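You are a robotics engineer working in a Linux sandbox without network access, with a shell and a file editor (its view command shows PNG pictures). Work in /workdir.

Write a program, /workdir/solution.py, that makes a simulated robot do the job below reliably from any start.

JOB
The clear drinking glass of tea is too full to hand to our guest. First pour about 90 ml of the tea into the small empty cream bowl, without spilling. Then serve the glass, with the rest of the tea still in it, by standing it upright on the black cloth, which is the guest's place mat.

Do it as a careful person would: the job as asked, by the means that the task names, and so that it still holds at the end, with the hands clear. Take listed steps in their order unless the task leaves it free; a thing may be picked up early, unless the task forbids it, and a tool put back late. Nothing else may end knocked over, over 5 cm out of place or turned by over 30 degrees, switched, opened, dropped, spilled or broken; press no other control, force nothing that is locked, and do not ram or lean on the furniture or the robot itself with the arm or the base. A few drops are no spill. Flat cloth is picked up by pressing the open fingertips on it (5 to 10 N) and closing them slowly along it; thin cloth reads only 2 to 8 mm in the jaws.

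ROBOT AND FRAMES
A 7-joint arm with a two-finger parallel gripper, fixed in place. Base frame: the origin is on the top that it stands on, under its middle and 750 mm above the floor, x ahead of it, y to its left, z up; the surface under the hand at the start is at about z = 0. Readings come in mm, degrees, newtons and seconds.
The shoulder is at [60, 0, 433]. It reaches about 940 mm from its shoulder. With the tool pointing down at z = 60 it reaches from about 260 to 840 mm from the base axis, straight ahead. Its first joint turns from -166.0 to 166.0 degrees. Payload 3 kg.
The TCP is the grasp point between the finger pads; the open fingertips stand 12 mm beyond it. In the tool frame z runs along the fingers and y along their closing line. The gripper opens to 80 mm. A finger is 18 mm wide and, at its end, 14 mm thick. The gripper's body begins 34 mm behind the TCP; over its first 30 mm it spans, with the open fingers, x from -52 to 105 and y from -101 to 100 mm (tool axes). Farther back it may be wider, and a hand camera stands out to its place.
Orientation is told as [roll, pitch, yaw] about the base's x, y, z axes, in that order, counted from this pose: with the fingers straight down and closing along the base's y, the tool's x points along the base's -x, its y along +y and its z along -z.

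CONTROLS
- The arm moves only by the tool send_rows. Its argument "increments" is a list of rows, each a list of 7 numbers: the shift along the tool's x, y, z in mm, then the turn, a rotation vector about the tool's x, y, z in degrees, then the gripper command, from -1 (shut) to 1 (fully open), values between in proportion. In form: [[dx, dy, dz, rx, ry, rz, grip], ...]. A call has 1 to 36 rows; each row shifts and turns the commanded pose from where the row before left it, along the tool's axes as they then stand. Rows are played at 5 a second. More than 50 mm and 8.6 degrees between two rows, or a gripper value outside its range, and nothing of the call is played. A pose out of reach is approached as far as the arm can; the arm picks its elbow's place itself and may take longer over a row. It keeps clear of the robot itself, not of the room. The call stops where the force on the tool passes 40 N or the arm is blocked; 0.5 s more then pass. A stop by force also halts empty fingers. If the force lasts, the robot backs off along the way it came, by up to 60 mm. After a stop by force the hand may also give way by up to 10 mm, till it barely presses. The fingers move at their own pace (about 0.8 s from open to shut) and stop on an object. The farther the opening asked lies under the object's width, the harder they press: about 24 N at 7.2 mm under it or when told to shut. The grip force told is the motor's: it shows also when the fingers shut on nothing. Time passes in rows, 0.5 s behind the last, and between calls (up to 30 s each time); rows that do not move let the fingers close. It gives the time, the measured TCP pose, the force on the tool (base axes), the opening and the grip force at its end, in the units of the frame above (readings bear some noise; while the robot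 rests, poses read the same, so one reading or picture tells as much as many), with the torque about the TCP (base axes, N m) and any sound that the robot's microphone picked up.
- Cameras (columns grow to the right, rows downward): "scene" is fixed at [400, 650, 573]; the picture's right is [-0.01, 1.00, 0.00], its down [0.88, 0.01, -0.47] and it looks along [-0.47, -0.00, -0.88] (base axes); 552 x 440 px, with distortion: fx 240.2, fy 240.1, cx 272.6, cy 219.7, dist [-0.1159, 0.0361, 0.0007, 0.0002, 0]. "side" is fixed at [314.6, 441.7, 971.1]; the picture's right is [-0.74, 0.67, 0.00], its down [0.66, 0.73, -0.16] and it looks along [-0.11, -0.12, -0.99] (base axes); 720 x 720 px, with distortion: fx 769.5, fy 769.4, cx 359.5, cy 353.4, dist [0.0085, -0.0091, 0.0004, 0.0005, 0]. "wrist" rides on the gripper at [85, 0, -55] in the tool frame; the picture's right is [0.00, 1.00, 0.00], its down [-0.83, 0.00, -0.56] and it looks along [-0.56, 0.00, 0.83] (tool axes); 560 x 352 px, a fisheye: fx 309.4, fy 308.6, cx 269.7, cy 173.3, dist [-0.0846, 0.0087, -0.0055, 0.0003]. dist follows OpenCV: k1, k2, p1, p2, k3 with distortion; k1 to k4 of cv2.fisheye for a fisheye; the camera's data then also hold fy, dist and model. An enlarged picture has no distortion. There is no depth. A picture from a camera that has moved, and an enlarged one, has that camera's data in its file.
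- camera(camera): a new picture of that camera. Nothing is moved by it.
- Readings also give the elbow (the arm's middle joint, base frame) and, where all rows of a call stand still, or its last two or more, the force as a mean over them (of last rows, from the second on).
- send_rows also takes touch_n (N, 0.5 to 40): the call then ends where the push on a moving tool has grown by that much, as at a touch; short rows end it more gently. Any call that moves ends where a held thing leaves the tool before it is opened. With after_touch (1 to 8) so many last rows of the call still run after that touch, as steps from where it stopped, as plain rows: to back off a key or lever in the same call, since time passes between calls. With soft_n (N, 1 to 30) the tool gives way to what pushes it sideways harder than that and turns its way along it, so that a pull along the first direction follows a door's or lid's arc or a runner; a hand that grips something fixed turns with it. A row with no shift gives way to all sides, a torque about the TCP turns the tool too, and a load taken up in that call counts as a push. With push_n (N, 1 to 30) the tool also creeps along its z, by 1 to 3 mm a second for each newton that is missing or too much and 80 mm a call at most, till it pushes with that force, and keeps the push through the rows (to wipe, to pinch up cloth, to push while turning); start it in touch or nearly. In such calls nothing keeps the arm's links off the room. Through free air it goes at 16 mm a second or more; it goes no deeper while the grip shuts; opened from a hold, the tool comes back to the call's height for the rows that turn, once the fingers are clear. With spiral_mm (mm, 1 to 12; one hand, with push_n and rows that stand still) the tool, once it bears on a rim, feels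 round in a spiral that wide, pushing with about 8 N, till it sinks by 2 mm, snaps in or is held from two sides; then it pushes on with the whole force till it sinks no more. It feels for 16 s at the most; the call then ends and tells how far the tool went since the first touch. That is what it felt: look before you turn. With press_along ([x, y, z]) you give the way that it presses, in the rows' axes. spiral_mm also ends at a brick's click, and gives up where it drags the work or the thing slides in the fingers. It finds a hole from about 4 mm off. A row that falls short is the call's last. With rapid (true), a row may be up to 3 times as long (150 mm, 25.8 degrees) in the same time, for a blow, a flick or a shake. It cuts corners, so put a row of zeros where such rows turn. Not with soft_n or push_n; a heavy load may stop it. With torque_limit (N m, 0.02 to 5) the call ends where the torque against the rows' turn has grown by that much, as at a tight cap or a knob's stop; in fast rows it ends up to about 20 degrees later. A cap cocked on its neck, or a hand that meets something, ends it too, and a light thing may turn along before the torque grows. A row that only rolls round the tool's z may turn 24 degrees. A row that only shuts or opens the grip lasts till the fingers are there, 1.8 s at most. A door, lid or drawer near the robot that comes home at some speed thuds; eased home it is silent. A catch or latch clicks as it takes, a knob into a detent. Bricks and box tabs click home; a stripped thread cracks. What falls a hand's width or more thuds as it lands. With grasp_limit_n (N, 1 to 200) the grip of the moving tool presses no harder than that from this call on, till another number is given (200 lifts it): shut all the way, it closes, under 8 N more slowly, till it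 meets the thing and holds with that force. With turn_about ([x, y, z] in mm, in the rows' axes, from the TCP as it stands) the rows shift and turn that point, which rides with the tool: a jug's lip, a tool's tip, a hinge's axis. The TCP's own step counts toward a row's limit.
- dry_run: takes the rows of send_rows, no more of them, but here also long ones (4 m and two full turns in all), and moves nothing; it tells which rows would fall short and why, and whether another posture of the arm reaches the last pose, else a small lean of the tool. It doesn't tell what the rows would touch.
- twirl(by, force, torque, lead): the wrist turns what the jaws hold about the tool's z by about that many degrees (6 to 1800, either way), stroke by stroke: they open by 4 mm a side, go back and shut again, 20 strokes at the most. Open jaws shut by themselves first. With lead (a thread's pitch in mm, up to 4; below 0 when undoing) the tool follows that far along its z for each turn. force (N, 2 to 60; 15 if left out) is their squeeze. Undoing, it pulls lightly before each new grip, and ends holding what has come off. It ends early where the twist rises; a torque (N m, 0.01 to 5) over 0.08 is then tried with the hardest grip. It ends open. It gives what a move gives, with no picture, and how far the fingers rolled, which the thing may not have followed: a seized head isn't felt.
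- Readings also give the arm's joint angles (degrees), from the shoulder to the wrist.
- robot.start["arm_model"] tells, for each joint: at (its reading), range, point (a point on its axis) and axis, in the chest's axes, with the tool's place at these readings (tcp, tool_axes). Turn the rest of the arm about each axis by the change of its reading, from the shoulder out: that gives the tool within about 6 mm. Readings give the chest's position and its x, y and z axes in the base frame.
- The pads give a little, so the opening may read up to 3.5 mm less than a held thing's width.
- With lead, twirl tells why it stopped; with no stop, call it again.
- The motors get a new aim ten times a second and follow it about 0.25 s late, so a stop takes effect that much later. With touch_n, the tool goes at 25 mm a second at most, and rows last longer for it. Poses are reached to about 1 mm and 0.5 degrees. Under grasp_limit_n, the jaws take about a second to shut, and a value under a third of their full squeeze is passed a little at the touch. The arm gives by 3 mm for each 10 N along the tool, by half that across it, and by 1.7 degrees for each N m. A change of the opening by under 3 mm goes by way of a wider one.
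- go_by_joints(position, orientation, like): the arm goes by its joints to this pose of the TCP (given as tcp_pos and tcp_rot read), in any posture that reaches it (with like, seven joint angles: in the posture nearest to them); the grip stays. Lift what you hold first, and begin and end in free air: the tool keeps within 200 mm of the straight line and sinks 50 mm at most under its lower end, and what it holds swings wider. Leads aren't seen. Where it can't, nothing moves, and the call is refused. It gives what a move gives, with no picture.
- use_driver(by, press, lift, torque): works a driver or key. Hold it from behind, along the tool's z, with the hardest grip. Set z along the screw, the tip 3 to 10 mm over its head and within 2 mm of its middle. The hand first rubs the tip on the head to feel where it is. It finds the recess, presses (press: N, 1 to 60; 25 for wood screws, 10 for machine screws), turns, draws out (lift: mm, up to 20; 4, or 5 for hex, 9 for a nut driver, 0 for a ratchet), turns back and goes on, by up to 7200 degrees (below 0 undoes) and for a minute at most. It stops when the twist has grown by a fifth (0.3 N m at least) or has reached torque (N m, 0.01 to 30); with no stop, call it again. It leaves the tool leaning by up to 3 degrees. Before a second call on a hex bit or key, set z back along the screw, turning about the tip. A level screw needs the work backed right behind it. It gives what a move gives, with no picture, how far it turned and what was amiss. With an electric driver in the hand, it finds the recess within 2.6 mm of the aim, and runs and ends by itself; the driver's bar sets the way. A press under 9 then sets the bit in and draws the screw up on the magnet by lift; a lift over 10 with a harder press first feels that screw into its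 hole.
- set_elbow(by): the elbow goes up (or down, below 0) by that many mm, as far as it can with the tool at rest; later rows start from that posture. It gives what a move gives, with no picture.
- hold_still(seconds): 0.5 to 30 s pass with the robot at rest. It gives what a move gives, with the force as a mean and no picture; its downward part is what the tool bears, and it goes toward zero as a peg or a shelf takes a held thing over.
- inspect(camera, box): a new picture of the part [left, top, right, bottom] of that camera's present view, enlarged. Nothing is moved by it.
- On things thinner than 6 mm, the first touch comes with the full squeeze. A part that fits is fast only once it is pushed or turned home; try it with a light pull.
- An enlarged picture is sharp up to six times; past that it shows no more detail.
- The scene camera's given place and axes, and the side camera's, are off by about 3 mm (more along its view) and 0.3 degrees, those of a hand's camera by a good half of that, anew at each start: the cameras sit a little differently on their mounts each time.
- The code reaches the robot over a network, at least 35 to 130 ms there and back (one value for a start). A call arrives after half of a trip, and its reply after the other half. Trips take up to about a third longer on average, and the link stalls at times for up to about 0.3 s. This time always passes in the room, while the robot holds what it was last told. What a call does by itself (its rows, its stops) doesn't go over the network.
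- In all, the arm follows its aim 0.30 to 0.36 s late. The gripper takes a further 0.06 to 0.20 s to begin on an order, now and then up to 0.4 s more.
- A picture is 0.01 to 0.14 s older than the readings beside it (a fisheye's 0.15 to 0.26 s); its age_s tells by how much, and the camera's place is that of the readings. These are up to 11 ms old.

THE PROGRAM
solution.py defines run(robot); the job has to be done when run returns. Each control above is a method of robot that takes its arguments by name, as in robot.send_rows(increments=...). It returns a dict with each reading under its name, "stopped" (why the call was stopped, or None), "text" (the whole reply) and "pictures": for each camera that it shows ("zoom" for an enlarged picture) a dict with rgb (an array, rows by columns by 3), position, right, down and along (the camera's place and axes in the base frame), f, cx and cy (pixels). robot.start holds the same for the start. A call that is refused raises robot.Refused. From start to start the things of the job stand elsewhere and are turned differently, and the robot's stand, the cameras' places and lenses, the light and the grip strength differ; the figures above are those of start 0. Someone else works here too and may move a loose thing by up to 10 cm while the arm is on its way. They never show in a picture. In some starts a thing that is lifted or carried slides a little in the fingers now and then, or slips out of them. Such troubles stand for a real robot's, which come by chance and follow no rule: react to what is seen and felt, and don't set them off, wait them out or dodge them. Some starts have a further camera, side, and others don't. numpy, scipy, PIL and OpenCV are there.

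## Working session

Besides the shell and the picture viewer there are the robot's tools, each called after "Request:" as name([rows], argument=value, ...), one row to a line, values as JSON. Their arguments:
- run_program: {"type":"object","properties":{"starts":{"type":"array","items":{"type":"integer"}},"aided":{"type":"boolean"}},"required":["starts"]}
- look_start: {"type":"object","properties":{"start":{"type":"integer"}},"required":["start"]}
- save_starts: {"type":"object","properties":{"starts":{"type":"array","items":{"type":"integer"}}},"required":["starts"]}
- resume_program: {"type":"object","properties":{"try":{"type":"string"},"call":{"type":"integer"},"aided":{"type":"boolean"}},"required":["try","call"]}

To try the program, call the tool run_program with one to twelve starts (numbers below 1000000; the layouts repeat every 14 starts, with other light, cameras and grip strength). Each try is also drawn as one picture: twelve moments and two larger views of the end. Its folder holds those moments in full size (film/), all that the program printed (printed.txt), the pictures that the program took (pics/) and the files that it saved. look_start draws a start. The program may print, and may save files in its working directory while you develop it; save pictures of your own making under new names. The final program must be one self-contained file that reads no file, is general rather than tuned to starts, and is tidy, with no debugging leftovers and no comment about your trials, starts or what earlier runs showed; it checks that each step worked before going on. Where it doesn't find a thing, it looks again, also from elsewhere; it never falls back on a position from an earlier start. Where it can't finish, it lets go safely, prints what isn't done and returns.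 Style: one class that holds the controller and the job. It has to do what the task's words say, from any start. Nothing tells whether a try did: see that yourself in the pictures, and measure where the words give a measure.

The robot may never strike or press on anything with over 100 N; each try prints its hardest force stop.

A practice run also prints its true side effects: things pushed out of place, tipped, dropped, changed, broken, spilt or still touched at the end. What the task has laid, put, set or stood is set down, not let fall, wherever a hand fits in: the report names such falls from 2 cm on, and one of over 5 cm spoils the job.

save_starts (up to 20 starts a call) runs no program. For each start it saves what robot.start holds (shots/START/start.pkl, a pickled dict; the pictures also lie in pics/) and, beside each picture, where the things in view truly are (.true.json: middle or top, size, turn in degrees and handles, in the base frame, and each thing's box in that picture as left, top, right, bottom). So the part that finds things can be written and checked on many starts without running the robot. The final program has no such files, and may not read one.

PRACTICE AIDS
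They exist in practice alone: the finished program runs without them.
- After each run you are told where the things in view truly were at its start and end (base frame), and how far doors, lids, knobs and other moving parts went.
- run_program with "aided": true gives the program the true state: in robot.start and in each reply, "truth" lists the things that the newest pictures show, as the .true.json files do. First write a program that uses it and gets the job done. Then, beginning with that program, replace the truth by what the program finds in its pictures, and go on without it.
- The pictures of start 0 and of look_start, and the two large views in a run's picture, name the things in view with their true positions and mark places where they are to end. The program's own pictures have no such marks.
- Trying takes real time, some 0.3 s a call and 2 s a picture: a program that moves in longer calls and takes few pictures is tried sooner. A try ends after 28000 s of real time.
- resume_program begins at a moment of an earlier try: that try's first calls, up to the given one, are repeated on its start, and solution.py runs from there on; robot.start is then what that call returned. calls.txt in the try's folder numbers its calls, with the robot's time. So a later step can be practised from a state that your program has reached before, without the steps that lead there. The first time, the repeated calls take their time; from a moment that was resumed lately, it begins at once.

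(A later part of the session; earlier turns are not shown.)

Request:
run_program(starts=[99,101,102,103,104,105,106,107,108,109,110,111], aided=true)

```text
start 99: the program ran to its end; ended at 79 s after 63 calls; force stops 0; side effects: none; picture: runs/012_start99/film.png
truly, at the start (base frame, mm): brush water glass middle [313.0, 746.0, 46.0], turned 131.0 degrees; brush bowl middle [210.0, 363.0, 23.0], turned -134.0 degrees; work cloth middle [51.0, 500.0, 1.0]; pen case lid middle [-81.0, 500.0, 22.0], turned to -0.0 degrees (shut 0.0, open 115.0); pen case middle [-81.0, 500.0, 7.0], turned 45.0 degrees
truly, at the end (base frame, mm): brush water glass middle [75.0, 539.0, 47.0], turned -142.0 degrees; brush bowl middle [210.0, 363.0, 23.0], turned -134.0 degrees; work cloth middle [51.0, 500.0, 1.0]; pen case lid middle [-81.0, 500.0, 22.0], turned to -0.0 degrees (shut 0.0, open 115.0); pen case middle [-81.0, 500.0, 7.0], turned 45.0 degrees; eraser middle [-148.0, 543.0, 7.0], turned 63.0 degrees; open-fronted desk box middle [-164.0, 640.0, 32.0], turned 44.0 degrees; mini memo pad middle [-166.0, 559.0, 6.0], turned 63.0 degrees; mini glue bottle middle [-173.0, 503.0, 11.0], turned -21.0 degrees; resin lamp switch middle [-4.0, 858.0, 77.0], slid to 0.0 (shut 0.0, open 12.0); wide cloud washi tape middle [-229.0, 565.0, 79.0], turned 63.0 degrees; memo block middle [-188.0, 483.0, 3.0], turned -29.0 degrees; wide moss washi tape middle [-239.0, 525.0, 59.0], turned 40.0 degrees; memo flag pack middle [-189.0, 435.0, 1.0], turned -26.0 degrees; sponge middle [188.0, 873.0, 16.0]; wide garden washi tape middle [-258.0, 542.0, 88.0], turned 25.0 degrees
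truly, parts that move: pen case lid turns from 0 (shut) to 115 (open) degrees: -0 at the start, -0 to -0 on the way, -0 at the end; resin lamp switch slides from 0 (shut) to 12 (open) mm: 0 at the start, 0 to 0 on the way, 0 at the end; resin lamp drawer slides from 0 (shut) to 105 (open) mm: 0 at the start, 0 to 0 on the way, 0 at the end
6 glass [313.0, 746.0, 46.0] 0 in tool [-12.3  -0.2   7.1] bowl [210. 363.  23.]
[26 92s] S6 send_1 t33.0  [313.5, 739.0, 58.4] q [54, 75, 14, 76, 142, 59, 6] F [0.07, 0.05, 0.07] w 76.7 42.4 
    S7 glass [313.0, 746.0, 46.0] 0 in tool [-12.4  -0.3   7.1] bowl [210. 363.  23.]
[28 98s] S7 send_11 t36.0  [313.1, 739.3, 131.1] q [53, 64, 16, 86, 143, 57, 6] F [0.1, 0.2, -3.9] w 76.7 41.9 
[29 110s] S7 hold_ t46.6  [313.0, 739.3, 130.9] q [53, 64, 16, 86, 143, 57, 6] F [-0.07, 0.05, -4.46] w 76.7 42.2 
load 4.46
    S8 glass [313.0, 746.0, 119.0] 0 in tool [-11.9   0.2   6.8] bowl [210. 363.  23.]
pour plan 3.4632731143528015 60.0
[34 157s] inhand send_24 t54.2  [281.1, 271.1, 136.9] q [35, 26, -8, 148, 78, 66, 7] F [0.2, 0.1, -5.1] w 76.7 42.2 
    P2 glass [281.0, 271.0, 123.0] 28 in tool [-12.3  -0.1   6.5] bowl [210. 363.  23.]
[41 196s] P2 send_7 t56.9  [253.2, 306.7, 107.0] q [39, 31, -4, 146, 87, 64, 3] F [0.7, 0.0, -4.6] w 76.7 41.8 
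    P3 glass [253.0, 307.0, 93.0] 28 in tool [-12.2   0.    6.9] bowl [210. 363.  23.]
[46 233s] P3 send_7 t59.4  [280.6, 271.6, 136.9] q [36, 26, -8, 148, 78, 66, 6] F [-0.4, 0.7, -4.2] w 76.7 41.9 
serve plan 7.921797849774961 79.99999999999999 [ 80.    539.888]
[47 263s] P3 send_17 t64.7  [86.4, 538.1, 132.2] q [52, 56, 13, 106, 69, 86, 22] F [-0.1, 0.2, -4.4] w 75.7 37.4 
    C1 glass [76.0, 541.0, 120.0] 3 in tool [-12.1   0.6  10.8] bowl [210. 363.  23.]
[51 278s] C1 send_6 t67.0  [87.1, 537.6, 77.8] q [53, 64, 13, 99, 68, 85, 20] F [0.1, -0.5, -3.9] w 75.4 35.6 
[52 292s] C1 send_15 t70.0 stopped in row 12: the force on the tool changed by as much  [86.3, 536.9, 60.1] q [54, 67, 12, 97, 68, 86, 20] F [1.0, 0.4, -3.5] w 75.4 35.7 
[53 296s] C1 hold_ t71.6  [86.3, 536.9, 60.3] q [54, 67, 12, 97, 68, 86, 20] F [-0.18, 0.3, -3.86] w 75.4 35.6 
load 3.86
    C2 glass [75.0, 539.0, 47.0] 1 in tool [-13.3  -0.3  11.5] bowl [210. 363.  23.]
[55 306s] C2 send_1 t73.3  [86.3, 536.9, 60.2] q [54, 67, 12, 97, 68, 86, 20] F [1.0, -0.3, -0.1] w 80.0 0.1 
    C3 glass [75.0, 539.0, 47.0] 0 in tool [-13.2  -0.3  11.5] bowl [210. 363.  23.]
[57 313s] C3 send_10 t76.1  [133.3, 529.7, 60.4] q [50, 68, 10, 93, 65, 90, 21] F [0.6, -0.1, 0.5] w 80.0 0.1 
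    C4 glass [75.0, 539.0, 47.0] 0 in tool [-13.6  -3.2  58.9] bowl [210. 363.  23.]
[59 320s] C4 send_10 t79.1  [133.6, 527.8, 261.3] q [47, 38, 13, 114, 68, 93, 30] F [-0.4, 0.3, 0.7] w 80.0 0.1 
    C5 glass [75.0, 539.0, 47.0] 0 in tool [-214.5   -1.1   59. ] bowl [210. 363.  23.]

start 101: the program ran to its end; ended at 72 s after 63 calls; force stops 0; side effects: none; picture: runs/012_start101/film.png
truly, at the start (base frame, mm): brush water glass middle [335.0, 701.0, 46.0], turned 37.0 degrees; brush bowl middle [378.0, 470.0, 23.0], turned 110.0 degrees; work cloth middle [51.0, 500.0, 1.0]; wide cloud washi tape middle [-229.0, 565.0, 79.0], turned 63.0 degrees; wide garden washi tape middle [-258.0, 542.0, 88.0], turned 25.0 degrees; wide moss washi tape middle [-239.0, 525.0, 59.0], turned 40.0 degrees; blossom washi tape middle [-270.0, 450.0, 83.0], turned 53.0 degrees; wide heart washi tape middle [-279.0, 538.0, 72.0], turned 42.0 degrees; wash washi tape middle [-250.0, 446.0, 73.0], turned -123.0 degrees; narrow dotted washi tape middle [-241.0, 454.0, 63.0], turned 76.0 degrees; wide leaf washi tape middle [-246.0, 481.0, 57.0], turned 55.0 degrees; pen case lid middle [-81.0, 500.0, 22.0], turned to -0.0 degrees (shut 0.0, open 115.0); wide night washi tape middle [-237.0, 563.0, 45.0], turned 70.0 degrees; wide wave washi tape middle [-249.0, 552.0, 50.0], turned 33.0 degrees; narrow plain washi tape middle [-277.0, 567.0, 63.0], turned 22.0 degrees; narrow plain washi tape middle [-244.0, 498.0, 48.0], turned 2.0 degrees
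truly, at the end (base frame, mm): brush water glass middle [144.0, 545.0, 47.0], turned 51.0 degrees; brush bowl middle [378.0, 470.0, 23.0], turned 110.0 degrees; work cloth middle [51.0, 500.0, 1.0]; pen case lid middle [-81.0, 500.0, 22.0], turned to -0.0 degrees (shut 0.0, open 115.0); pen case middle [-81.0, 500.0, 7.0], turned 45.0 degrees; eraser middle [-148.0, 543.0, 7.0], turned 63.0 degrees; mini memo pad middle [-166.0, 559.0, 6.0], turned 63.0 degrees; mini glue bottle middle [-173.0, 503.0, 11.0], turned -21.0 degrees; open-fronted desk box middle [-164.0, 640.0, 32.0], turned 44.0 degrees; wide cloud washi tape middle [-229.0, 565.0, 79.0], turned 63.0 degrees; memo block middle [-188.0, 483.0, 3.0], turned -29.0 degrees; memo flag pack middle [-189.0, 435.0, 1.0], turned -26.0 degrees; wide moss washi tape middle [-239.0, 525.0, 59.0], turned 40.0 degrees; rosy sticker pack middle [-196.0, 353.0, 39.0], turned 0.0 degrees; narrow dotted washi tape middle [-241.0, 454.0, 63.0], turned 76.0 degrees; wide garden washi tape middle [-258.0, 542.0, 88.0], turned 25.0 degrees
truly, parts that move: pen case lid turns from 0 (shut) to 115 (open) degrees: -0 at the start, -0 to -0 on the way, -0 at the end; resin lamp switch slides from 0 (shut) to 12 (open) mm: 0 at the start, 0 to 0 on the way, 0 at the end; resin lamp drawer slides from 0 (shut) to 105 (open) mm: 0 at the start, 0 to 0 on the way, 0 at the end
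ool [-13.9   0.1   6.7] bowl [378. 470.  23.]
[26 80s] S6 send_1 t28.2  [329.9, 696.5, 60.1] q [75, 70, 1, 86, -146, 71, -14] F [0.17, 0.0, -0.02] w 76.4 34.5 
    S7 glass [335.0, 701.0, 46.0] 0 in tool [-14.1   0.3   6.7] bowl [378. 470.  23.]
[28 88s] S7 send_11 t31.3  [330.3, 696.2, 132.8] q [76, 59, 0, 96, -145, 69, -14] F [0.6, 0.3, -3.8] w 76.4 35.2 
[29 100s] S7 hold_ t41.9  [330.1, 696.3, 132.7] q [76, 59, 0, 96, -145, 69, -14] F [0.04, 0.06, -4.54] w 76.4 34.7 
load 4.54
    S8 glass [335.0, 701.0, 119.0] 0 in tool [-13.7  -0.    6.8] bowl [378. 470.  23.]
pour plan 0.25370336368618046 -55.0
[34 136s] inhand send_13 t47.5  [262.2, 466.9, 135.0] q [69, 35, 13, 128, -94, 68, -20] F [1.0, 0.1, -4.6] w 76.4 34.9 
    P2 glass [262.0, 467.0, 119.0] 28 in tool [-14.3  -0.1   7.3] bowl [378. 470.  23.]
[41 178s] P2 send_7 t50.2  [308.6, 468.6, 105.6] q [67, 40, 10, 124, -99, 65, -18] F [-0.3, 0.5, -3.6] w 76.4 34.9 
    P3 glass [308.0, 469.0, 90.0] 28 in tool [-14.1  -0.4   6.7] bowl [378. 470.  23.]
[46 213s] P3 send_7 t52.8  [262.7, 469.1, 136.5] q [69, 35, 14, 128, -94, 68, -20] F [-0.8, 0.1, -3.6] w 76.4 34.8 
serve plan 2.6531997714867863 -30.0 [140.2   540.188]
[47 244s] P3 send_15 t57.5  [135.8, 536.4, 132.4] q [89, 45, 8, 134, -138, 92, -5] F [0.2, -0.3, -5.1] w 75.5 31.9 
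    C1 glass [144.0, 546.0, 116.0] 2 in tool [-16.4   0.4  12.6] bowl [378. 470.  23.]
[51 259s] C1 send_6 t59.8  [135.7, 535.6, 77.3] q [90, 54, 7, 128, -138, 95, -3] F [-0.4, 0.5, -4.6] w 75.5 31.7 
[52 275s] C1 send_15 t62.8 stopped in row 12: the force on the tool changed by as much  [135.9, 534.9, 60.0] q [90, 58, 7, 126, -138, 96, -2] F [-0.1, -1.0, -3.6] w 75.1 30.7 
[53 279s] C1 hold_ t64.4  [135.9, 534.9, 60.2] q [90, 57, 7, 126, -138, 96, -2] F [-0.15, -0.32, -3.71] w 75.1 30.9 
load 3.71
    C2 glass [144.0, 545.0, 47.0] 0 in tool [-13.2  -0.   12.9] bowl [378. 470.  23.]
[55 289s] C2 send_1 t65.4  [135.9, 535.6, 60.1] q [90, 58, 7, 126, -138, 96, -2] F [0.0, 1.0, -0.1] w 80.0 0.0 
    C3 glass [144.0, 545.0, 47.0] 0 in tool [-13.1   0.5  12.3] bowl [378. 470.  23.]
[57 318s] C3 send_10 t68.2  [105.4, 496.6, 59.1] q [92, 58, 10, 130, -134, 101, 0] F [0.5, -0.4, -0.6] w 80.0 0.0 
    C4 glass [144.0, 545.0, 47.0] 0 in tool [-12.3   0.2  61.9] bowl [378. 470.  23.]
[59 330s] C4 send_10 t71.0  [107.0, 495.4, 257.9] q [88, 19, 13, 151, -131, 87, -11] F [1.1, 0.3, -0.3] w 80.0 0.1 
    C5 glass [144.0, 545.0, 47.0] 0 in tool [-211.1   -1.1   61.1] bowl [378. 470.  23.]

start 102: the program ran to its end; ended at 82 s after 63 calls; force stops 0; side effects: none; picture: runs/012_start102/film.png
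truly, at the start (base frame, mm): brush water glass middle [288.0, 715.0, 46.0], turned -140.0 degrees; brush bowl middle [256.0, 400.0, 23.0], turned 143.0 degrees; work cloth middle [51.0, 500.0, 1.0]; pen case lid middle [-81.0, 500.0, 22.0], turned to -0.0 degrees (shut 0.0, open 115.0); pen case middle [-81.0, 500.0, 7.0], turned 45.0 degrees
truly, at the end (base frame, mm): brush water glass middle [119.0, 542.0, 47.0], turned -117.0 degrees; brush bowl middle [256.0, 400.0, 23.0], turned 143.0 degrees; work cloth middle [51.0, 500.0, 1.0]; pen case lid middle [-81.0, 500.0, 22.0], turned to -0.0 degrees (shut 0.0, open 115.0); pen case middle [-81.0, 500.0, 7.0], turned 45.0 degrees; mini glue bottle middle [-173.0, 503.0, 11.0], turned -21.0 degrees; open-fronted desk box middle [-164.0, 640.0, 32.0], turned 44.0 degrees; wide cloud washi tape middle [-229.0, 565.0, 79.0], turned 63.0 degrees; memo block middle [-188.0, 483.0, 3.0], turned -29.0 degrees; wide moss washi tape middle [-239.0, 525.0, 59.0], turned 40.0 degrees; wide garden washi tape middle [-258.0, 542.0, 88.0], turned 25.0 degrees; landscape sticker pack middle [-203.0, 351.0, 38.0], turned 0.0 degrees; pebble sticker pack middle [-198.0, 335.0, 33.0], turned 0.0 degrees; resin lamp switch middle [-4.0, 858.0, 77.0], slid to 0.0 (shut 0.0, open 12.0); berry washi tape middle [-279.0, 502.0, 62.0], turned 50.0 degrees; toadstool sticker book middle [-214.0, 318.0, 26.0], turned 0.0 degrees
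truly, parts that move: pen case lid turns from 0 (shut) to 115 (open) degrees: -0 at the start, -0 to -0 on the way, -0 at the end; resin lamp drawer slides from 0 (shut) to 105 (open) mm: 0 at the start, 0 to 0 on the way, 0 at the end; resin lamp switch slides from 0 (shut) to 12 (open) mm: 0 at the start, 0 to 0 on the way, 0 at the end
] F [0.04, -0.13, -0.16] w 76.6 33.9 
    S7 glass [288.0, 715.0, 46.0] 0 in tool [-14.1  -0.1   6.6] bowl [256. 400.  23.]
[28 126s] S7 send_11 t38.6  [282.8, 710.0, 132.9] q [79, 58, 0, 96, -145, 69, -14] F [0.3, 0.0, -3.8] w 75.9 30.8 
[29 139s] S7 hold_ t49.3  [282.9, 710.1, 132.9] q [79, 58, 0, 96, -145, 69, -14] F [0.0, -0.02, -4.44] w 75.9 30.5 
load 4.44
    S8 glass [288.0, 715.0, 119.0] 1 in tool [-13.9   0.4   7.1] bowl [256. 400.  23.]
pour plan 0.16875259713762336 -45.0
[34 189s] inhand send_19 t56.7  [148.4, 362.5, 136.6] q [79, 25, 17, 152, -102, 69, -6] F [-0.8, -0.7, -5.0] w 75.7 29.3 
   MOVED label card [-264.0, 347.0, 30.0] [-263.0, 351.0, 33.0]
   MOVED label card [-264.0, 347.0, 30.0] [-263.0, 351.0, 33.0]
    P2 glass [149.0, 363.0, 119.0] 27 in tool [-15.3  -0.3   8.8] bowl [256. 400.  23.]
[41 236s] P2 send_7 t59.8  [191.2, 377.8, 106.9] q [76, 31, 13, 148, -110, 67, -4] F [0.6, 0.3, -4.3] w 75.7 29.7 
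    P3 glass [192.0, 378.0, 89.0] 28 in tool [-15.4   0.1   9.2] bowl [256. 400.  23.]
[46 277s] P3 send_7 t62.6  [148.1, 362.3, 135.6] q [79, 25, 18, 152, -102, 68, -6] F [0.1, -0.6, -4.3] w 75.7 29.9 
serve plan 3.1200049824536493 -20.0 [119.8   539.888]
[47 301s] P3 send_14 t67.3  [117.1, 532.4, 132.8] q [90, 43, 5, 139, -150, 93, -2] F [0.0, -0.4, -4.2] w 76.0 32.6 
    C1 glass [121.0, 540.0, 112.0] 0 in tool [-20.8   0.2   8.6] bowl [256. 400.  23.]
[51 314s] C1 send_6 t69.8  [117.5, 532.9, 78.0] q [90, 53, 4, 132, -151, 96, 0] F [-0.1, -0.4, -5.2] w 76.0 31.9 
[52 322s] C1 send_15 t72.3 stopped in row 9: the force on the tool changed by as much a [116.6, 533.3, 68.1] q [90, 55, 4, 131, -151, 97, 0] F [0.4, -0.6, -4.0] w 76.0 31.8 
[53 324s] C1 hold_ t73.9  [116.6, 533.3, 68.2] q [90, 55, 4, 131, -151, 97, 0] F [-0.08, -0.02, -3.95] w 76.0 31.4 
load 3.95
    C2 glass [120.0, 541.0, 47.0] 0 in tool [-21.2  -0.3   8.4] bowl [256. 400.  23.]
[55 329s] C2 send_1 t75.7  [116.6, 533.8, 67.6] q [90, 55, 4, 131, -151, 97, 0] F [-1.2, -0.1, 0.2] w 80.0 0.0 
    C3 glass [119.0, 542.0, 47.0] 0 in tool [-20.6  -1.5   8.4] bowl [256. 400.  23.]
[57 333s] C3 send_9 t78.4  [96.2, 490.2, 68.1] q [92, 55, 7, 137, -147, 103, 2] F [0.2, -0.3, -0.3] w 80.0 0.1 
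    C4 glass [119.0, 542.0, 47.0] 0 in tool [-21.1  -2.5  56.5] bowl [256. 400.  23.]
[59 337s] C4 send_10 t81.3  [95.9, 490.1, 259.0] q [89, 16, 9, 156, -146, 84, -7] F [-0.5, 0.0, -0.5] w 80.0 0.0 
    C5 glass [119.0, 542.0, 47.0] 0 in tool [-211.9   -2.2   57.1] bowl [256. 400.  23.]

start 103: the program ran to its end; ended at 77 s after 63 calls; force stops 0; side effects: none; picture: runs/012_start103/film.png
truly, at the start (base frame, mm): brush water glass middle [349.0, 765.0, 46.0], turned -83.0 degrees; brush bowl middle [335.0, 433.0, 23.0], turned -29.0 degrees; work cloth middle [86.0, 535.0, 1.0]
truly, at the end (base frame, mm): brush water glass middle [141.0, 560.0, 47.0], turned -66.0 degrees; brush bowl middle [335.0, 433.0, 23.0], turned -29.0 degrees; work cloth middle [86.0, 535.0, 1.0]; pen case lid middle [-46.0, 535.0, 22.0], turned to -0.0 degrees (shut 0.0, open 115.0); pen case middle [-46.0, 535.0, 7.0], turned 45.0 degrees; eraser middle [-113.0, 579.0, 7.0], turned 63.0 degrees; mini glue bottle middle [-138.0, 538.0, 11.0], turned -21.0 degrees; mini memo pad middle [-130.0, 594.0, 6.0], turned 63.0 degrees; wide cloud washi tape middle [-194.0, 601.0, 79.0], turned 63.0 degrees; open-fronted desk box middle [-129.0, 676.0, 32.0], turned 44.0 degrees; memo block middle [-153.0, 518.0, 3.0], turned -29.0 degrees; rosy sticker pack middle [-161.0, 388.0, 39.0], turned 0.0 degrees; memo flag pack middle [-154.0, 471.0, 1.0], turned -26.0 degrees; narrow dotted washi tape middle [-205.0, 490.0, 63.0], turned 76.0 degrees; wide moss washi tape middle [-203.0, 561.0, 59.0], turned 40.0 degrees; wash washi tape middle [-215.0, 481.0, 73.0], turned -123.0 degrees
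truly, parts that move: resin lamp switch slides from 0 (shut) to 12 (open) mm: 0 at the start, 0 to 0 on the way, 0 at the end; resin lamp drawer slides from 0 (shut) to 105 (open) mm: 0 at the start, 0 to 0 on the way, 0 at the end; pen case lid turns from 0 (shut) to 115 (open) degrees: -0 at the start, -0 to -0 on the way, -0 at the end
0 in tool [-13.8   1.2   5.4] bowl [335. 433.  23.]
[26 115s] S6 send_1 t32.7  [344.3, 761.7, 59.6] q [75, 80, 0, 65, -144, 60, -20] F [0.16, -0.16, 0.36] w 75.4 28.1 
    S7 glass [349.0, 766.0, 46.0] 0 in tool [-13.6   0.3   6.3] bowl [335. 433.  23.]
[28 121s] S7 send_11 t35.7  [345.1, 760.3, 132.0] q [75, 67, 1, 77, -144, 60, -20] F [1.0, -0.2, -4.3] w 75.4 28.4 
[29 134s] S7 hold_ t46.3  [345.0, 760.3, 131.9] q [75, 67, 1, 77, -144, 60, -20] F [0.13, -0.03, -4.45] w 75.4 28.3 
load 4.45
    S8 glass [349.0, 765.0, 118.0] 0 in tool [-13.9  -0.5   6.1] bowl [335. 433.  23.]
pour plan 0.039833439274989724 -20.0
[34 176s] inhand send_21 t53.3  [245.3, 362.8, 135.0] q [72, 23, 2, 157, -143, 62, -1] F [-0.3, 0.1, -4.8] w 75.4 27.9 
    P2 glass [244.0, 362.0, 120.0] 28 in tool [-14.   -0.1   5.6] bowl [335. 433.  23.]
[41 220s] P2 send_7 t56.1  [279.7, 391.0, 104.1] q [70, 31, 0, 148, -147, 62, 0] F [-0.1, 0.2, -4.9] w 75.4 28.1 
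    P3 glass [279.0, 390.0, 89.0] 28 in tool [-13.9   0.4   6. ] bowl [335. 433.  23.]
[46 262s] P3 send_7 t58.8  [244.3, 363.0, 134.5] q [72, 23, 3, 157, -143, 63, -1] F [-0.4, 0.7, -5.9] w 75.4 28.1 
serve plan 1.304777757973637 -20.0 [139.9 560.1]
[47 293s] P3 send_12 t63.1  [139.1, 555.1, 131.3] q [86, 44, 6, 135, -152, 90, -4] F [0.3, -0.1, -4.5] w 75.4 27.6 
    C1 glass [142.0, 560.0, 118.0] 1 in tool [-13.3   0.2   5.8] bowl [335. 433.  23.]
[51 304s] C1 send_6 t65.4  [138.2, 555.3, 75.6] q [86, 54, 5, 128, -153, 94, -3] F [-0.4, 0.0, -4.7] w 75.4 27.4 
[52 312s] C1 send_15 t68.3 stopped in row 11: the force on the tool changed by as much  [138.1, 555.3, 60.9] q [91, 57, 2, 126, -150, 93, 0] F [-0.1, -0.2, -3.0] w 75.4 28.4 
[53 315s] C1 hold_ t69.8  [138.1, 555.3, 61.0] q [91, 57, 2, 126, -150, 93, 0] F [0.08, 0.17, -4.13] w 75.4 28.2 
load 4.13
    C2 glass [141.0, 560.0, 47.0] 1 in tool [-14.    0.4   5.6] bowl [335. 433.  23.]
[55 321s] C2 send_1 t71.1  [138.1, 555.3, 61.1] q [91, 57, 2, 126, -150, 93, 0] F [-0.23, 0.0, -1.24] w 79.9 0.1 
    C3 glass [141.0, 560.0, 47.0] 0 in tool [-14.1   0.4   5.6] bowl [335. 433.  23.]
[57 331s] C3 send_10 t74.0  [112.2, 510.9, 61.2] q [93, 56, 4, 132, -146, 100, 2] F [-0.5, 0.3, -0.3] w 79.9 0.1 
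    C4 glass [141.0, 560.0, 47.0] 0 in tool [-14.6   2.5  56.8] bowl [335. 433.  23.]
[59 337s] C4 send_10 t76.8  [114.1, 511.4, 260.8] q [91, 18, 5, 152, -146, 82, -7] F [-0.3, 0.5, -0.4] w 79.9 0.1 
    C5 glass [141.0, 560.0, 47.0] 0 in tool [-214.2    1.4   54.1] bowl [335. 433.  23.]

start 104: the program ran to its end; ended at 79 s after 63 calls; force stops 0; side effects: none; picture: runs/012_start104/film.png
truly, at the start (base frame, mm): brush water glass middle [339.0, 773.0, 46.0], turned 161.0 degrees; brush bowl middle [300.0, 393.0, 23.0], turned 129.0 degrees; work cloth middle [51.0, 500.0, 1.0]; pen case lid middle [-81.0, 500.0, 22.0], turned to -0.0 degrees (shut 0.0, open 115.0); pen case middle [-81.0, 500.0, 7.0], turned 45.0 degrees; eraser middle [-148.0, 543.0, 7.0], turned 63.0 degrees; mini glue bottle middle [-173.0, 503.0, 11.0], turned -21.0 degrees; wide cloud washi tape middle [-229.0, 565.0, 79.0], turned 63.0 degrees; rosy sticker pack middle [-196.0, 353.0, 39.0], turned 0.0 degrees
truly, at the end (base frame, mm): brush water glass middle [80.0, 538.0, 47.0], turned -177.0 degrees; brush bowl middle [300.0, 393.0, 23.0], turned 129.0 degrees; work cloth middle [51.0, 499.0, 1.0]; pen case lid middle [-81.0, 500.0, 22.0], turned to -0.0 degrees (shut 0.0, open 115.0); pen case middle [-81.0, 500.0, 7.0], turned 45.0 degrees; mini memo pad middle [-166.0, 559.0, 6.0], turned 63.0 degrees; mini glue bottle middle [-173.0, 503.0, 11.0], turned -21.0 degrees; open-fronted desk box middle [-164.0, 640.0, 32.0], turned 44.0 degrees; wide cloud washi tape middle [-229.0, 565.0, 79.0], turned 63.0 degrees; memo block middle [-188.0, 483.0, 3.0], turned -29.0 degrees; memo flag pack middle [-189.0, 435.0, 1.0], turned -26.0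 degrees; rosy sticker pack middle [-196.0, 353.0, 39.0], turned 0.0 degrees; wide moss washi tape middle [-239.0, 525.0, 59.0], turned 40.0 degrees; narrow dotted washi tape middle [-241.0, 454.0, 63.0], turned 76.0 degrees; wash washi tape middle [-250.0, 446.0, 73.0], turned -123.0 degrees; wide garden washi tape middle [-258.0, 542.0, 88.0], turned 25.0 degrees
truly, parts that move: pen case lid turns from 0 (shut) to 115 (open) degrees: -0 at the start, -0 to -0 on the way, -0 at the end; resin lamp switch slides from 0 (shut) to 12 (open) mm: 0 at the start, 0 to 0 on the way, 0 at the end; resin lamp drawer slides from 0 (shut) to 105 (open) mm: 0 at the start, 0 to 0 on the way, 0 at the end
0] 0 in tool [-12.6   0.3   6.3] bowl [300. 393.  23.]
[26 110s] S6 send_1 t33.0  [339.5, 766.8, 58.8] q [55, 82, 15, 61, 131, 54, 15] F [0.0, 0.04, 0.17] w 77.0 26.7 
    S7 glass [339.0, 773.0, 46.0] 0 in tool [-12.8   0.1   6.2] bowl [300. 393.  23.]
[28 117s] S7 send_11 t36.0  [338.8, 766.9, 131.4] q [52, 70, 16, 74, 133, 53, 14] F [0.1, 0.6, -4.7] w 77.0 27.2 
[29 130s] S7 hold_ t46.6  [338.8, 766.9, 131.3] q [52, 70, 16, 74, 133, 53, 14] F [0.08, 0.07, -4.56] w 77.0 26.6 
load 4.56
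    S8 glass [338.0, 773.0, 118.0] 0 in tool [-13.3  -0.2   6.2] bowl [300. 393.  23.]
pour plan 3.3036842827732844 25.000000000000007
[34 172s] inhand send_25 t54.9  [289.1, 278.0, 136.0] q [27, 21, 5, 161, 129, 62, -3] F [0.4, 0.2, -4.7] w 77.0 27.1 
    P2 glass [289.0, 278.0, 122.0] 28 in tool [-12.4  -0.1   6.5] bowl [300. 393.  23.]
[41 217s] P2 send_7 t57.5  [293.5, 323.1, 106.8] q [30, 30, 8, 154, 136, 61, -5] F [0.6, 0.1, -4.4] w 77.0 26.5 
    P3 glass [293.0, 322.0, 93.0] 28 in tool [-12.7  -0.4   5.4] bowl [300. 393.  23.]
[46 256s] P3 send_7 t60.0  [289.0, 277.6, 136.0] q [26, 21, 5, 161, 129, 62, -3] F [0.2, -1.1, -4.7] w 77.0 26.9 
serve plan 3.407243413841452 30.0 [ 79.9   539.988]
[47 295s] P3 send_17 t65.2  [84.3, 533.6, 131.6] q [45, 48, 22, 133, 123, 76, -8] F [0.1, -0.3, -3.3] w 77.0 26.9 
    C1 glass [82.0, 539.0, 119.0] 0 in tool [-12.6   0.5   5.8] bowl [300. 393.  23.]
[51 308s] C1 send_6 t67.3  [82.5, 533.2, 76.8] q [47, 58, 19, 126, 121, 78, -10] F [-0.1, -0.1, -3.7] w 77.0 26.4 
[52 316s] C1 send_15 t70.3 stopped in row 12: the force on the tool changed by as much  [83.0, 533.0, 60.2] q [48, 61, 18, 124, 121, 78, -11] F [-0.8, 0.4, -3.4] w 77.0 26.9 
[53 319s] C1 hold_ t71.9  [83.0, 533.1, 60.4] q [48, 61, 18, 124, 121, 78, -11] F [-0.03, 0.04, -3.94] w 77.0 26.5 
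load 3.94
    C2 glass [80.0, 538.0, 47.0] 0 in tool [-13.4  -0.3   5.7] bowl [300. 393.  23.]
[55 324s] C2 send_1 t73.5  [83.1, 533.0, 60.3] q [48, 61, 18, 124, 121, 78, -11] F [0.6, -0.2, -0.3] w 79.8 0.1 
    C3 glass [80.0, 538.0, 47.0] 0 in tool [-13.3  -0.4   5.9] bowl [300. 393.  23.]
[57 335s] C3 send_9 t76.1  [106.0, 491.4, 59.4] q [44, 59, 16, 128, 116, 81, -12] F [-0.1, -0.2, 0.7] w 79.8 0.1 
    C4 glass [80.0, 538.0, 47.0] 0 in tool [-12.5  -1.2  53.3] bowl [300. 393.  23.]
[59 343s] C4 send_10 t78.9  [105.6, 492.0, 260.5] q [38, 20, 27, 150, 124, 76, 4] F [0.9, 0.2, -0.6] w 79.8 0.1 
    C5 glass [80.0, 538.0, 47.0] 0 in tool [-213.3   -2.    53.3] bowl [300. 393.  23.]

start 105: the program ran to its end; ended at 82 s after 63 calls; force stops 0; side effects: none; picture: runs/012_start105/film.png
truly, at the start (base frame, mm): brush water glass middle [306.0, 675.0, 46.0], turned 47.0 degrees; brush bowl middle [306.0, 399.0, 23.0], turned -139.0 degrees; work cloth middle [86.0, 535.0, 1.0]; pen case lid middle [-46.0, 535.0, 22.0], turned to -0.0 degrees (shut 0.0, open 115.0); pen case middle [-46.0, 535.0, 7.0], turned 45.0 degrees
truly, at the end (base frame, mm): brush water glass middle [142.0, 564.0, 47.0], turned 62.0 degrees; brush bowl middle [306.0, 399.0, 23.0], turned -139.0 degrees; work cloth middle [86.0, 535.0, 1.0]; pen case lid middle [-46.0, 535.0, 22.0], turned to -0.0 degrees (shut 0.0, open 115.0); pen case middle [-46.0, 535.0, 7.0], turned 45.0 degrees; eraser middle [-113.0, 579.0, 7.0], turned 63.0 degrees; mini glue bottle middle [-138.0, 538.0, 11.0], turned -21.0 degrees; mini memo pad middle [-130.0, 594.0, 6.0], turned 63.0 degrees; wide cloud washi tape middle [-194.0, 601.0, 79.0], turned 63.0 degrees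; open-fronted desk box middle [-128.0, 676.0, 32.0], turned 44.0 degrees; memo block middle [-153.0, 518.0, 3.0], turned -29.0 degrees; rosy sticker pack middle [-161.0, 388.0, 39.0], turned 0.0 degrees; memo flag pack middle [-154.0, 471.0, 1.0], turned -26.0 degrees; narrow dotted washi tape middle [-205.0, 490.0, 63.0], turned 76.0 degrees; wide moss washi tape middle [-203.0, 561.0, 59.0], turned 40.0 degrees; wash washi tape middle [-215.0, 481.0, 73.0], turned -123.0 degrees
truly, parts that move: pen case lid turns from 0 (shut) to 115 (open) degrees: -0 at the start, -0 to -0 on the way, -0 at the end; resin lamp switch slides from 0 (shut) to 12 (open) mm: 0 at the start, 0 to 0 on the way, 0 at the end; resin lamp drawer slides from 0 (shut) to 105 (open) mm: 0 at the start, 0 to 0 on the way, 0 at the end
ool [-13.4   0.7   5.9] bowl [306. 399.  23.]
[26 126s] S6 send_1 t35.5  [300.9, 671.6, 59.7] q [77, 66, 1, 95, -146, 75, -11] F [1.07, -1.24, 0.28] w 75.7 32.8 
    S7 glass [305.0, 676.0, 46.0] 0 in tool [-13.7  -0.1   6. ] bowl [306. 399.  23.]
[28 135s] S7 send_11 t38.7  [300.7, 670.6, 132.1] q [78, 55, 0, 104, -146, 72, -12] F [0.4, 0.3, -3.9] w 75.7 32.8 
[29 150s] S7 hold_ t49.3  [300.7, 670.6, 132.0] q [78, 55, 0, 104, -146, 72, -12] F [-0.03, 0.04, -4.39] w 75.7 32.8 
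load 4.39
    S8 glass [305.0, 675.0, 118.0] 0 in tool [-14.    0.    6.2] bowl [306. 399.  23.]
pour plan 0.07660637346441278 -30.0
[34 188s] inhand send_18 t55.8  [204.9, 346.0, 135.2] q [75, 23, 10, 158, -124, 65, -2] F [-0.1, 0.6, -4.9] w 75.6 32.3 
    P2 glass [205.0, 346.0, 119.0] 24 in tool [-14.3   0.1   7.7] bowl [306. 399.  23.]
[41 237s] P2 send_7 t59.0  [245.0, 365.9, 105.2] q [72, 30, 6, 151, -132, 65, -1] F [1.2, 0.3, -4.0] w 75.1 32.4 
    P3 glass [246.0, 367.0, 89.0] 24 in tool [-13.7  -0.4   8.8] bowl [306. 399.  23.]
[46 279s] P3 send_7 t61.9  [205.7, 344.9, 135.3] q [74, 22, 10, 158, -124, 66, -2] F [-0.3, -0.5, -4.6] w 75.1 32.3 
serve plan 1.0383576371302974 -20.0 [140.1   559.888]
[47 309s] P3 send_12 t66.2  [137.0, 554.5, 132.5] q [87, 44, 5, 135, -152, 91, -4] F [-0.3, 0.4, -4.6] w 75.1 32.9 
    C1 glass [141.0, 562.0, 119.0] 4 in tool [-13.5  -0.    8.5] bowl [306. 399.  23.]
[51 320s] C1 send_6 t68.6  [136.5, 555.9, 77.4] q [87, 54, 5, 128, -152, 94, -2] F [0.0, -0.9, -4.5] w 75.1 32.2 
[52 328s] C1 send_15 t71.5 stopped in row 11: the force on the tool changed by as much  [137.3, 555.7, 62.0] q [88, 57, 4, 126, -152, 94, -2] F [-0.3, 0.2, -3.4] w 75.1 32.3 
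[53 332s] C1 hold_ t73.1  [137.2, 555.6, 62.1] q [88, 57, 4, 126, -152, 94, -2] F [0.09, 0.24, -4.05] w 75.1 32.8 
load 4.05
    C2 glass [141.0, 563.0, 49.0] 3 in tool [-13.1  -0.1   8.3] bowl [306. 399.  23.]
[55 338s] C2 send_1 t75.0  [137.5, 554.8, 61.9] q [88, 57, 4, 126, -152, 94, -2] F [0.0, 0.7, -0.3] w 79.9 0.1 
    C3 glass [142.0, 564.0, 47.0] 0 in tool [-14.9  -0.4  10.2] bowl [306. 399.  23.]
[57 344s] C3 send_10 t78.0  [113.1, 511.5, 62.3] q [89, 56, 7, 133, -148, 100, 0] F [1.0, -0.4, -0.2] w 79.9 0.1 
    C4 glass [142.0, 564.0, 47.0] 0 in tool [-15.4   0.7  59.9] bowl [306. 399.  23.]
[59 349s] C4 send_10 t81.0  [114.2, 511.4, 259.5] q [87, 18, 9, 152, -146, 83, -8] F [0.3, -0.1, 0.0] w 79.9 0.0 
    C5 glass [142.0, 564.0, 47.0] 0 in tool [-212.5   -0.    59.4] bowl [306. 399.  23.]

start 106: the program ran to its end; ended at 78 s after 63 calls; force stops 0; side effects: none; picture: runs/012_start106/film.png
truly, at the start (base frame, mm): brush water glass middle [291.0, 701.0, 46.0], turned -80.0 degrees; brush bowl middle [397.0, 379.0, 23.0], turned -112.0 degrees; work cloth middle [51.0, 500.0, 1.0]
truly, at the end (base frame, mm): brush water glass middle [84.0, 497.0, 47.0], turned -32.0 degrees; brush bowl middle [397.0, 379.0, 23.0], turned -112.0 degrees; work cloth middle [51.0, 500.0, 1.0]; pen case lid middle [-81.0, 500.0, 22.0], turned to -0.0 degrees (shut 0.0, open 115.0); pen case middle [-81.0, 500.0, 7.0], turned 45.0 degrees; eraser middle [-148.0, 543.0, 7.0], turned 63.0 degrees; mini glue bottle middle [-173.0, 503.0, 11.0], turned -21.0 degrees; mini memo pad middle [-166.0, 559.0, 6.0], turned 63.0 degrees; rosy sticker pack middle [-196.0, 353.0, 39.0], turned 0.0 degrees; memo block middle [-188.0, 483.0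, 3.0], turned -29.0 degrees; memo flag pack middle [-189.0, 435.0, 1.0], turned -26.0 degrees; open-fronted desk box middle [-164.0, 640.0, 32.0], turned 44.0 degrees; wide cloud washi tape middle [-229.0, 565.0, 79.0], turned 63.0 degrees; landscape sticker pack middle [-203.0, 351.0, 38.0], turned 0.0 degrees; pebble sticker pack middle [-198.0, 335.0, 33.0], turned 0.0 degrees; narrow dotted washi tape middle [-241.0, 454.0, 63.0], turned 76.0 degrees
truly, parts that move: pen case lid turns from 0 (shut) to 115 (open) degrees: -0 at the start, -0 to -0 on the way, -0 at the end; resin lamp switch slides from 0 (shut) to 12 (open) mm: 0 at the start, 0 to 0 on the way, 0 at the end; resin lamp drawer slides from 0 (shut) to 105 (open) mm: 0 at the start, 0 to 0 on the way, 0 at the end
701.0, 46.0] 0 in tool [-13.8   1.5   5.9] bowl [397. 379.  23.]
[26 115s] S6 send_1 t33.7  [289.4, 695.2, 59.6] q [42, 73, 26, 91, 141, 61, -9] F [0.45, 0.14, 0.23] w 76.9 31.0 
    S7 glass [290.0, 701.0, 46.0] 0 in tool [-13.6   0.4   5.8] bowl [397. 379.  23.]
[28 123s] S7 send_11 t36.6  [289.4, 694.0, 132.5] q [39, 62, 29, 100, 144, 59, -9] F [0.2, 0.5, -4.3] w 76.9 31.1 
[29 135s] S7 hold_ t47.1  [289.2, 694.0, 132.4] q [39, 62, 29, 100, 144, 59, -9] F [0.04, 0.06, -4.59] w 76.9 30.6 
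load 4.59
    S8 glass [290.0, 699.0, 119.0] 0 in tool [-13.4   0.6   5. ] bowl [397. 379.  23.]
pour plan 0.2245784348087007 25.000000000000007
[34 184s] inhand send_23 t54.2  [365.7, 269.0, 135.2] q [9, 24, 16, 154, 131, 56, -3] F [1.3, -0.7, -4.3] w 77.3 30.4 
    P2 glass [364.0, 263.0, 117.0] 30 in tool [-19.    0.1   3. ] bowl [397. 379.  23.]
[41 232s] P2 send_7 t56.6  [378.5, 312.6, 104.4] q [13, 33, 17, 146, 136, 54, -6] F [1.0, -0.5, -4.3] w 77.3 31.1 
    P3 glass [376.0, 306.0, 86.0] 30 in tool [-19.6  -0.5   2.4] bowl [397. 379.  23.]
[46 270s] P3 send_7 t58.9  [364.6, 268.6, 135.1] q [9, 24, 16, 154, 131, 56, -3] F [0.7, -0.5, -3.8] w 77.3 31.4 
serve plan 0.4866991924362884 50.0 [ 80.    499.888]
[47 304s] P3 send_19 t64.5  [85.0, 494.7, 132.3] q [33, 51, 28, 130, 92, 69, 2] F [0.0, 0.7, -4.1] w 77.3 31.2 
    C1 glass [82.0, 497.0, 113.0] 2 in tool [-19.3  -0.2   3.7] bowl [397. 379.  23.]
[51 314s] C1 send_6 t66.5  [84.8, 495.6, 78.4] q [35, 61, 25, 123, 90, 68, -1] F [0.6, -0.8, -5.2] w 77.3 30.8 
[52 321s] C1 send_15 t68.9 stopped in row 9: the force on the tool changed by as much a [85.0, 494.6, 67.4] q [35, 62, 25, 122, 90, 68, -1] F [0.0, 0.3, -3.5] w 77.3 30.5 
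[53 323s] C1 hold_ t70.5  [85.0, 494.6, 67.5] q [35, 62, 25, 122, 90, 68, -1] F [-0.35, -0.15, -3.51] w 77.3 30.6 
load 3.51
    C2 glass [82.0, 497.0, 48.0] 2 in tool [-19.5  -0.1   3.7] bowl [397. 379.  23.]
[55 330s] C2 send_1 t72.0  [85.2, 494.8, 67.7] q [35, 62, 25, 122, 90, 68, -2] F [1.5, 0.1, 0.9] w 80.5 0.1 
    C3 glass [82.0, 498.0, 47.0] 0 in tool [-20.7   0.2   4.5] bowl [397. 379.  23.]
[57 337s] C3 send_9 t74.5  [121.0, 462.8, 66.5] q [32, 61, 22, 124, 85, 71, -1] F [0.7, -0.2, 0.0] w 80.5 0.1 
    C4 glass [84.0, 497.0, 47.0] 0 in tool [-19.5   0.5  50.4] bowl [397. 379.  23.]
[59 342s] C4 send_10 t77.3  [119.7, 461.3, 260.0] q [24, 25, 32, 144, 93, 76, 13] F [0.4, 0.3, -0.7] w 80.5 0.1 
    C5 glass [84.0, 497.0, 47.0] 0 in tool [-213.     2.6   50.4] bowl [397. 379.  23.]

start 107: the program ran to its end; ended at 86 s after 63 calls; force stops 0; side effects: none; picture: runs/012_start107/film.png
truly, at the start (base frame, mm): brush water glass middle [229.0, 765.0, 46.0], turned -95.0 degrees; brush bowl middle [395.0, 416.0, 23.0], turned -163.0 degrees; work cloth middle [51.0, 500.0, 1.0]; pen case lid middle [-81.0, 500.0, 22.0], turned to -0.0 degrees (shut 0.0, open 115.0); pen case middle [-81.0, 500.0, 7.0], turned 45.0 degrees; rosy sticker pack middle [-196.0, 353.0, 39.0], turned 0.0 degrees; landscape sticker pack middle [-203.0, 351.0, 38.0], turned 0.0 degrees; pebble sticker pack middle [-198.0, 335.0, 33.0], turned 0.0 degrees; bunny sticker book middle [-215.0, 357.0, 29.0], turned 0.0 degrees; vine sticker pack middle [-224.0, 370.0, 35.0], turned 0.0 degrees; bear sticker book middle [-215.0, 336.0, 27.0], turned 0.0 degrees; blossom washi tape middle [-270.0, 450.0, 83.0], turned 53.0 degrees; glitter washi tape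 middle [-261.0, 431.0, 69.0], turned -23.0 degrees; toadstool sticker book middle [-214.0, 318.0, 26.0], turned 0.0 degrees; bunny sticker pack middle [-224.0, 318.0, 34.0], turned 0.0 degrees; memo flag pack middle [-189.0, 435.0, 1.0], turned -26.0 degrees
truly, at the end (base frame, mm): brush water glass middle [80.0, 541.0, 47.0], turned -60.0 degrees; brush bowl middle [395.0, 416.0, 23.0], turned -163.0 degrees; work cloth middle [51.0, 500.0, 1.0]; pen case lid middle [-81.0, 500.0, 22.0], turned to -0.0 degrees (shut 0.0, open 115.0); pen case middle [-81.0, 500.0, 7.0], turned 45.0 degrees; eraser middle [-148.0, 543.0, 7.0], turned 63.0 degrees; mini memo pad middle [-166.0, 559.0, 6.0], turned 63.0 degrees; mini glue bottle middle [-173.0, 503.0, 11.0], turned -21.0 degrees; open-fronted desk box middle [-164.0, 640.0, 32.0], turned 44.0 degrees; wide cloud washi tape middle [-229.0, 565.0, 79.0], turned 63.0 degrees; memo block middle [-188.0, 483.0, 3.0], turned -29.0 degrees; memo flag pack middle [-189.0, 435.0, 1.0], turned -26.0 degrees; rosy sticker pack middle [-196.0, 353.0, 39.0], turned 0.0 degrees; wide moss washi tape middle [-239.0, 525.0, 59.0], turned 40.0 degrees; narrow dotted washi tape middle [-241.0, 454.0, 63.0], turned 76.0 degrees; wide garden washi tape middle [-258.0, 542.0, 88.0], turned 25.0 degrees
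truly, parts that move: pen case lid turns from 0 (shut) to 115 (open) degrees: -0 at the start, -0 to -0 on the way, -0 at the end; resin lamp switch slides from 0 (shut) to 12 (open) mm: 0 at the start, 0 to 0 on the way, 0 at the end; resin lamp drawer slides from 0 (shut) to 105 (open) mm: 0 at the start, 0 to 0 on the way, 0 at the end
 in tool [-12.4  -0.9   7.4] bowl [395. 416.  23.]
[26 122s] S6 send_1 t37.2  [229.9, 757.8, 58.4] q [52, 78, 25, 78, 142, 55, -5] F [-0.14, -0.02, -0.06] w 76.3 42.2 
    S7 glass [230.0, 765.0, 46.0] 0 in tool [-12.4   0.4   7.2] bowl [395. 416.  23.]
[28 131s] S7 send_11 t40.4  [230.1, 758.3, 130.8] q [50, 67, 27, 88, 145, 53, -6] F [0.2, 0.8, -4.7] w 76.3 42.0 
[29 144s] S7 hold_ t51.1  [230.2, 758.2, 130.6] q [50, 67, 27, 88, 145, 53, -6] F [-0.01, 0.03, -4.4] w 76.3 41.7 
load 4.4
    S8 glass [230.0, 765.0, 118.0] 0 in tool [-12.6   0.1   6.8] bowl [395. 416.  23.]
pour plan 0.15383310726779525 24.999999999999993
[34 191s] inhand send_25 t59.2  [366.4, 302.8, 136.1] q [17, 25, 14, 151, 133, 55, 0] F [-0.1, -0.3, -3.5] w 76.3 41.7 
    P2 glass [367.0, 303.0, 122.0] 28 in tool [-12.3   0.6   6.9] bowl [395. 416.  23.]
[41 238s] P2 send_7 t62.3  [377.0, 346.6, 106.3] q [20, 33, 15, 143, 138, 53, -3] F [0.4, 0.4, -4.5] w 76.3 41.7 
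    P3 glass [377.0, 347.0, 92.0] 28 in tool [-12.4  -0.1   7.1] bowl [395. 416.  23.]
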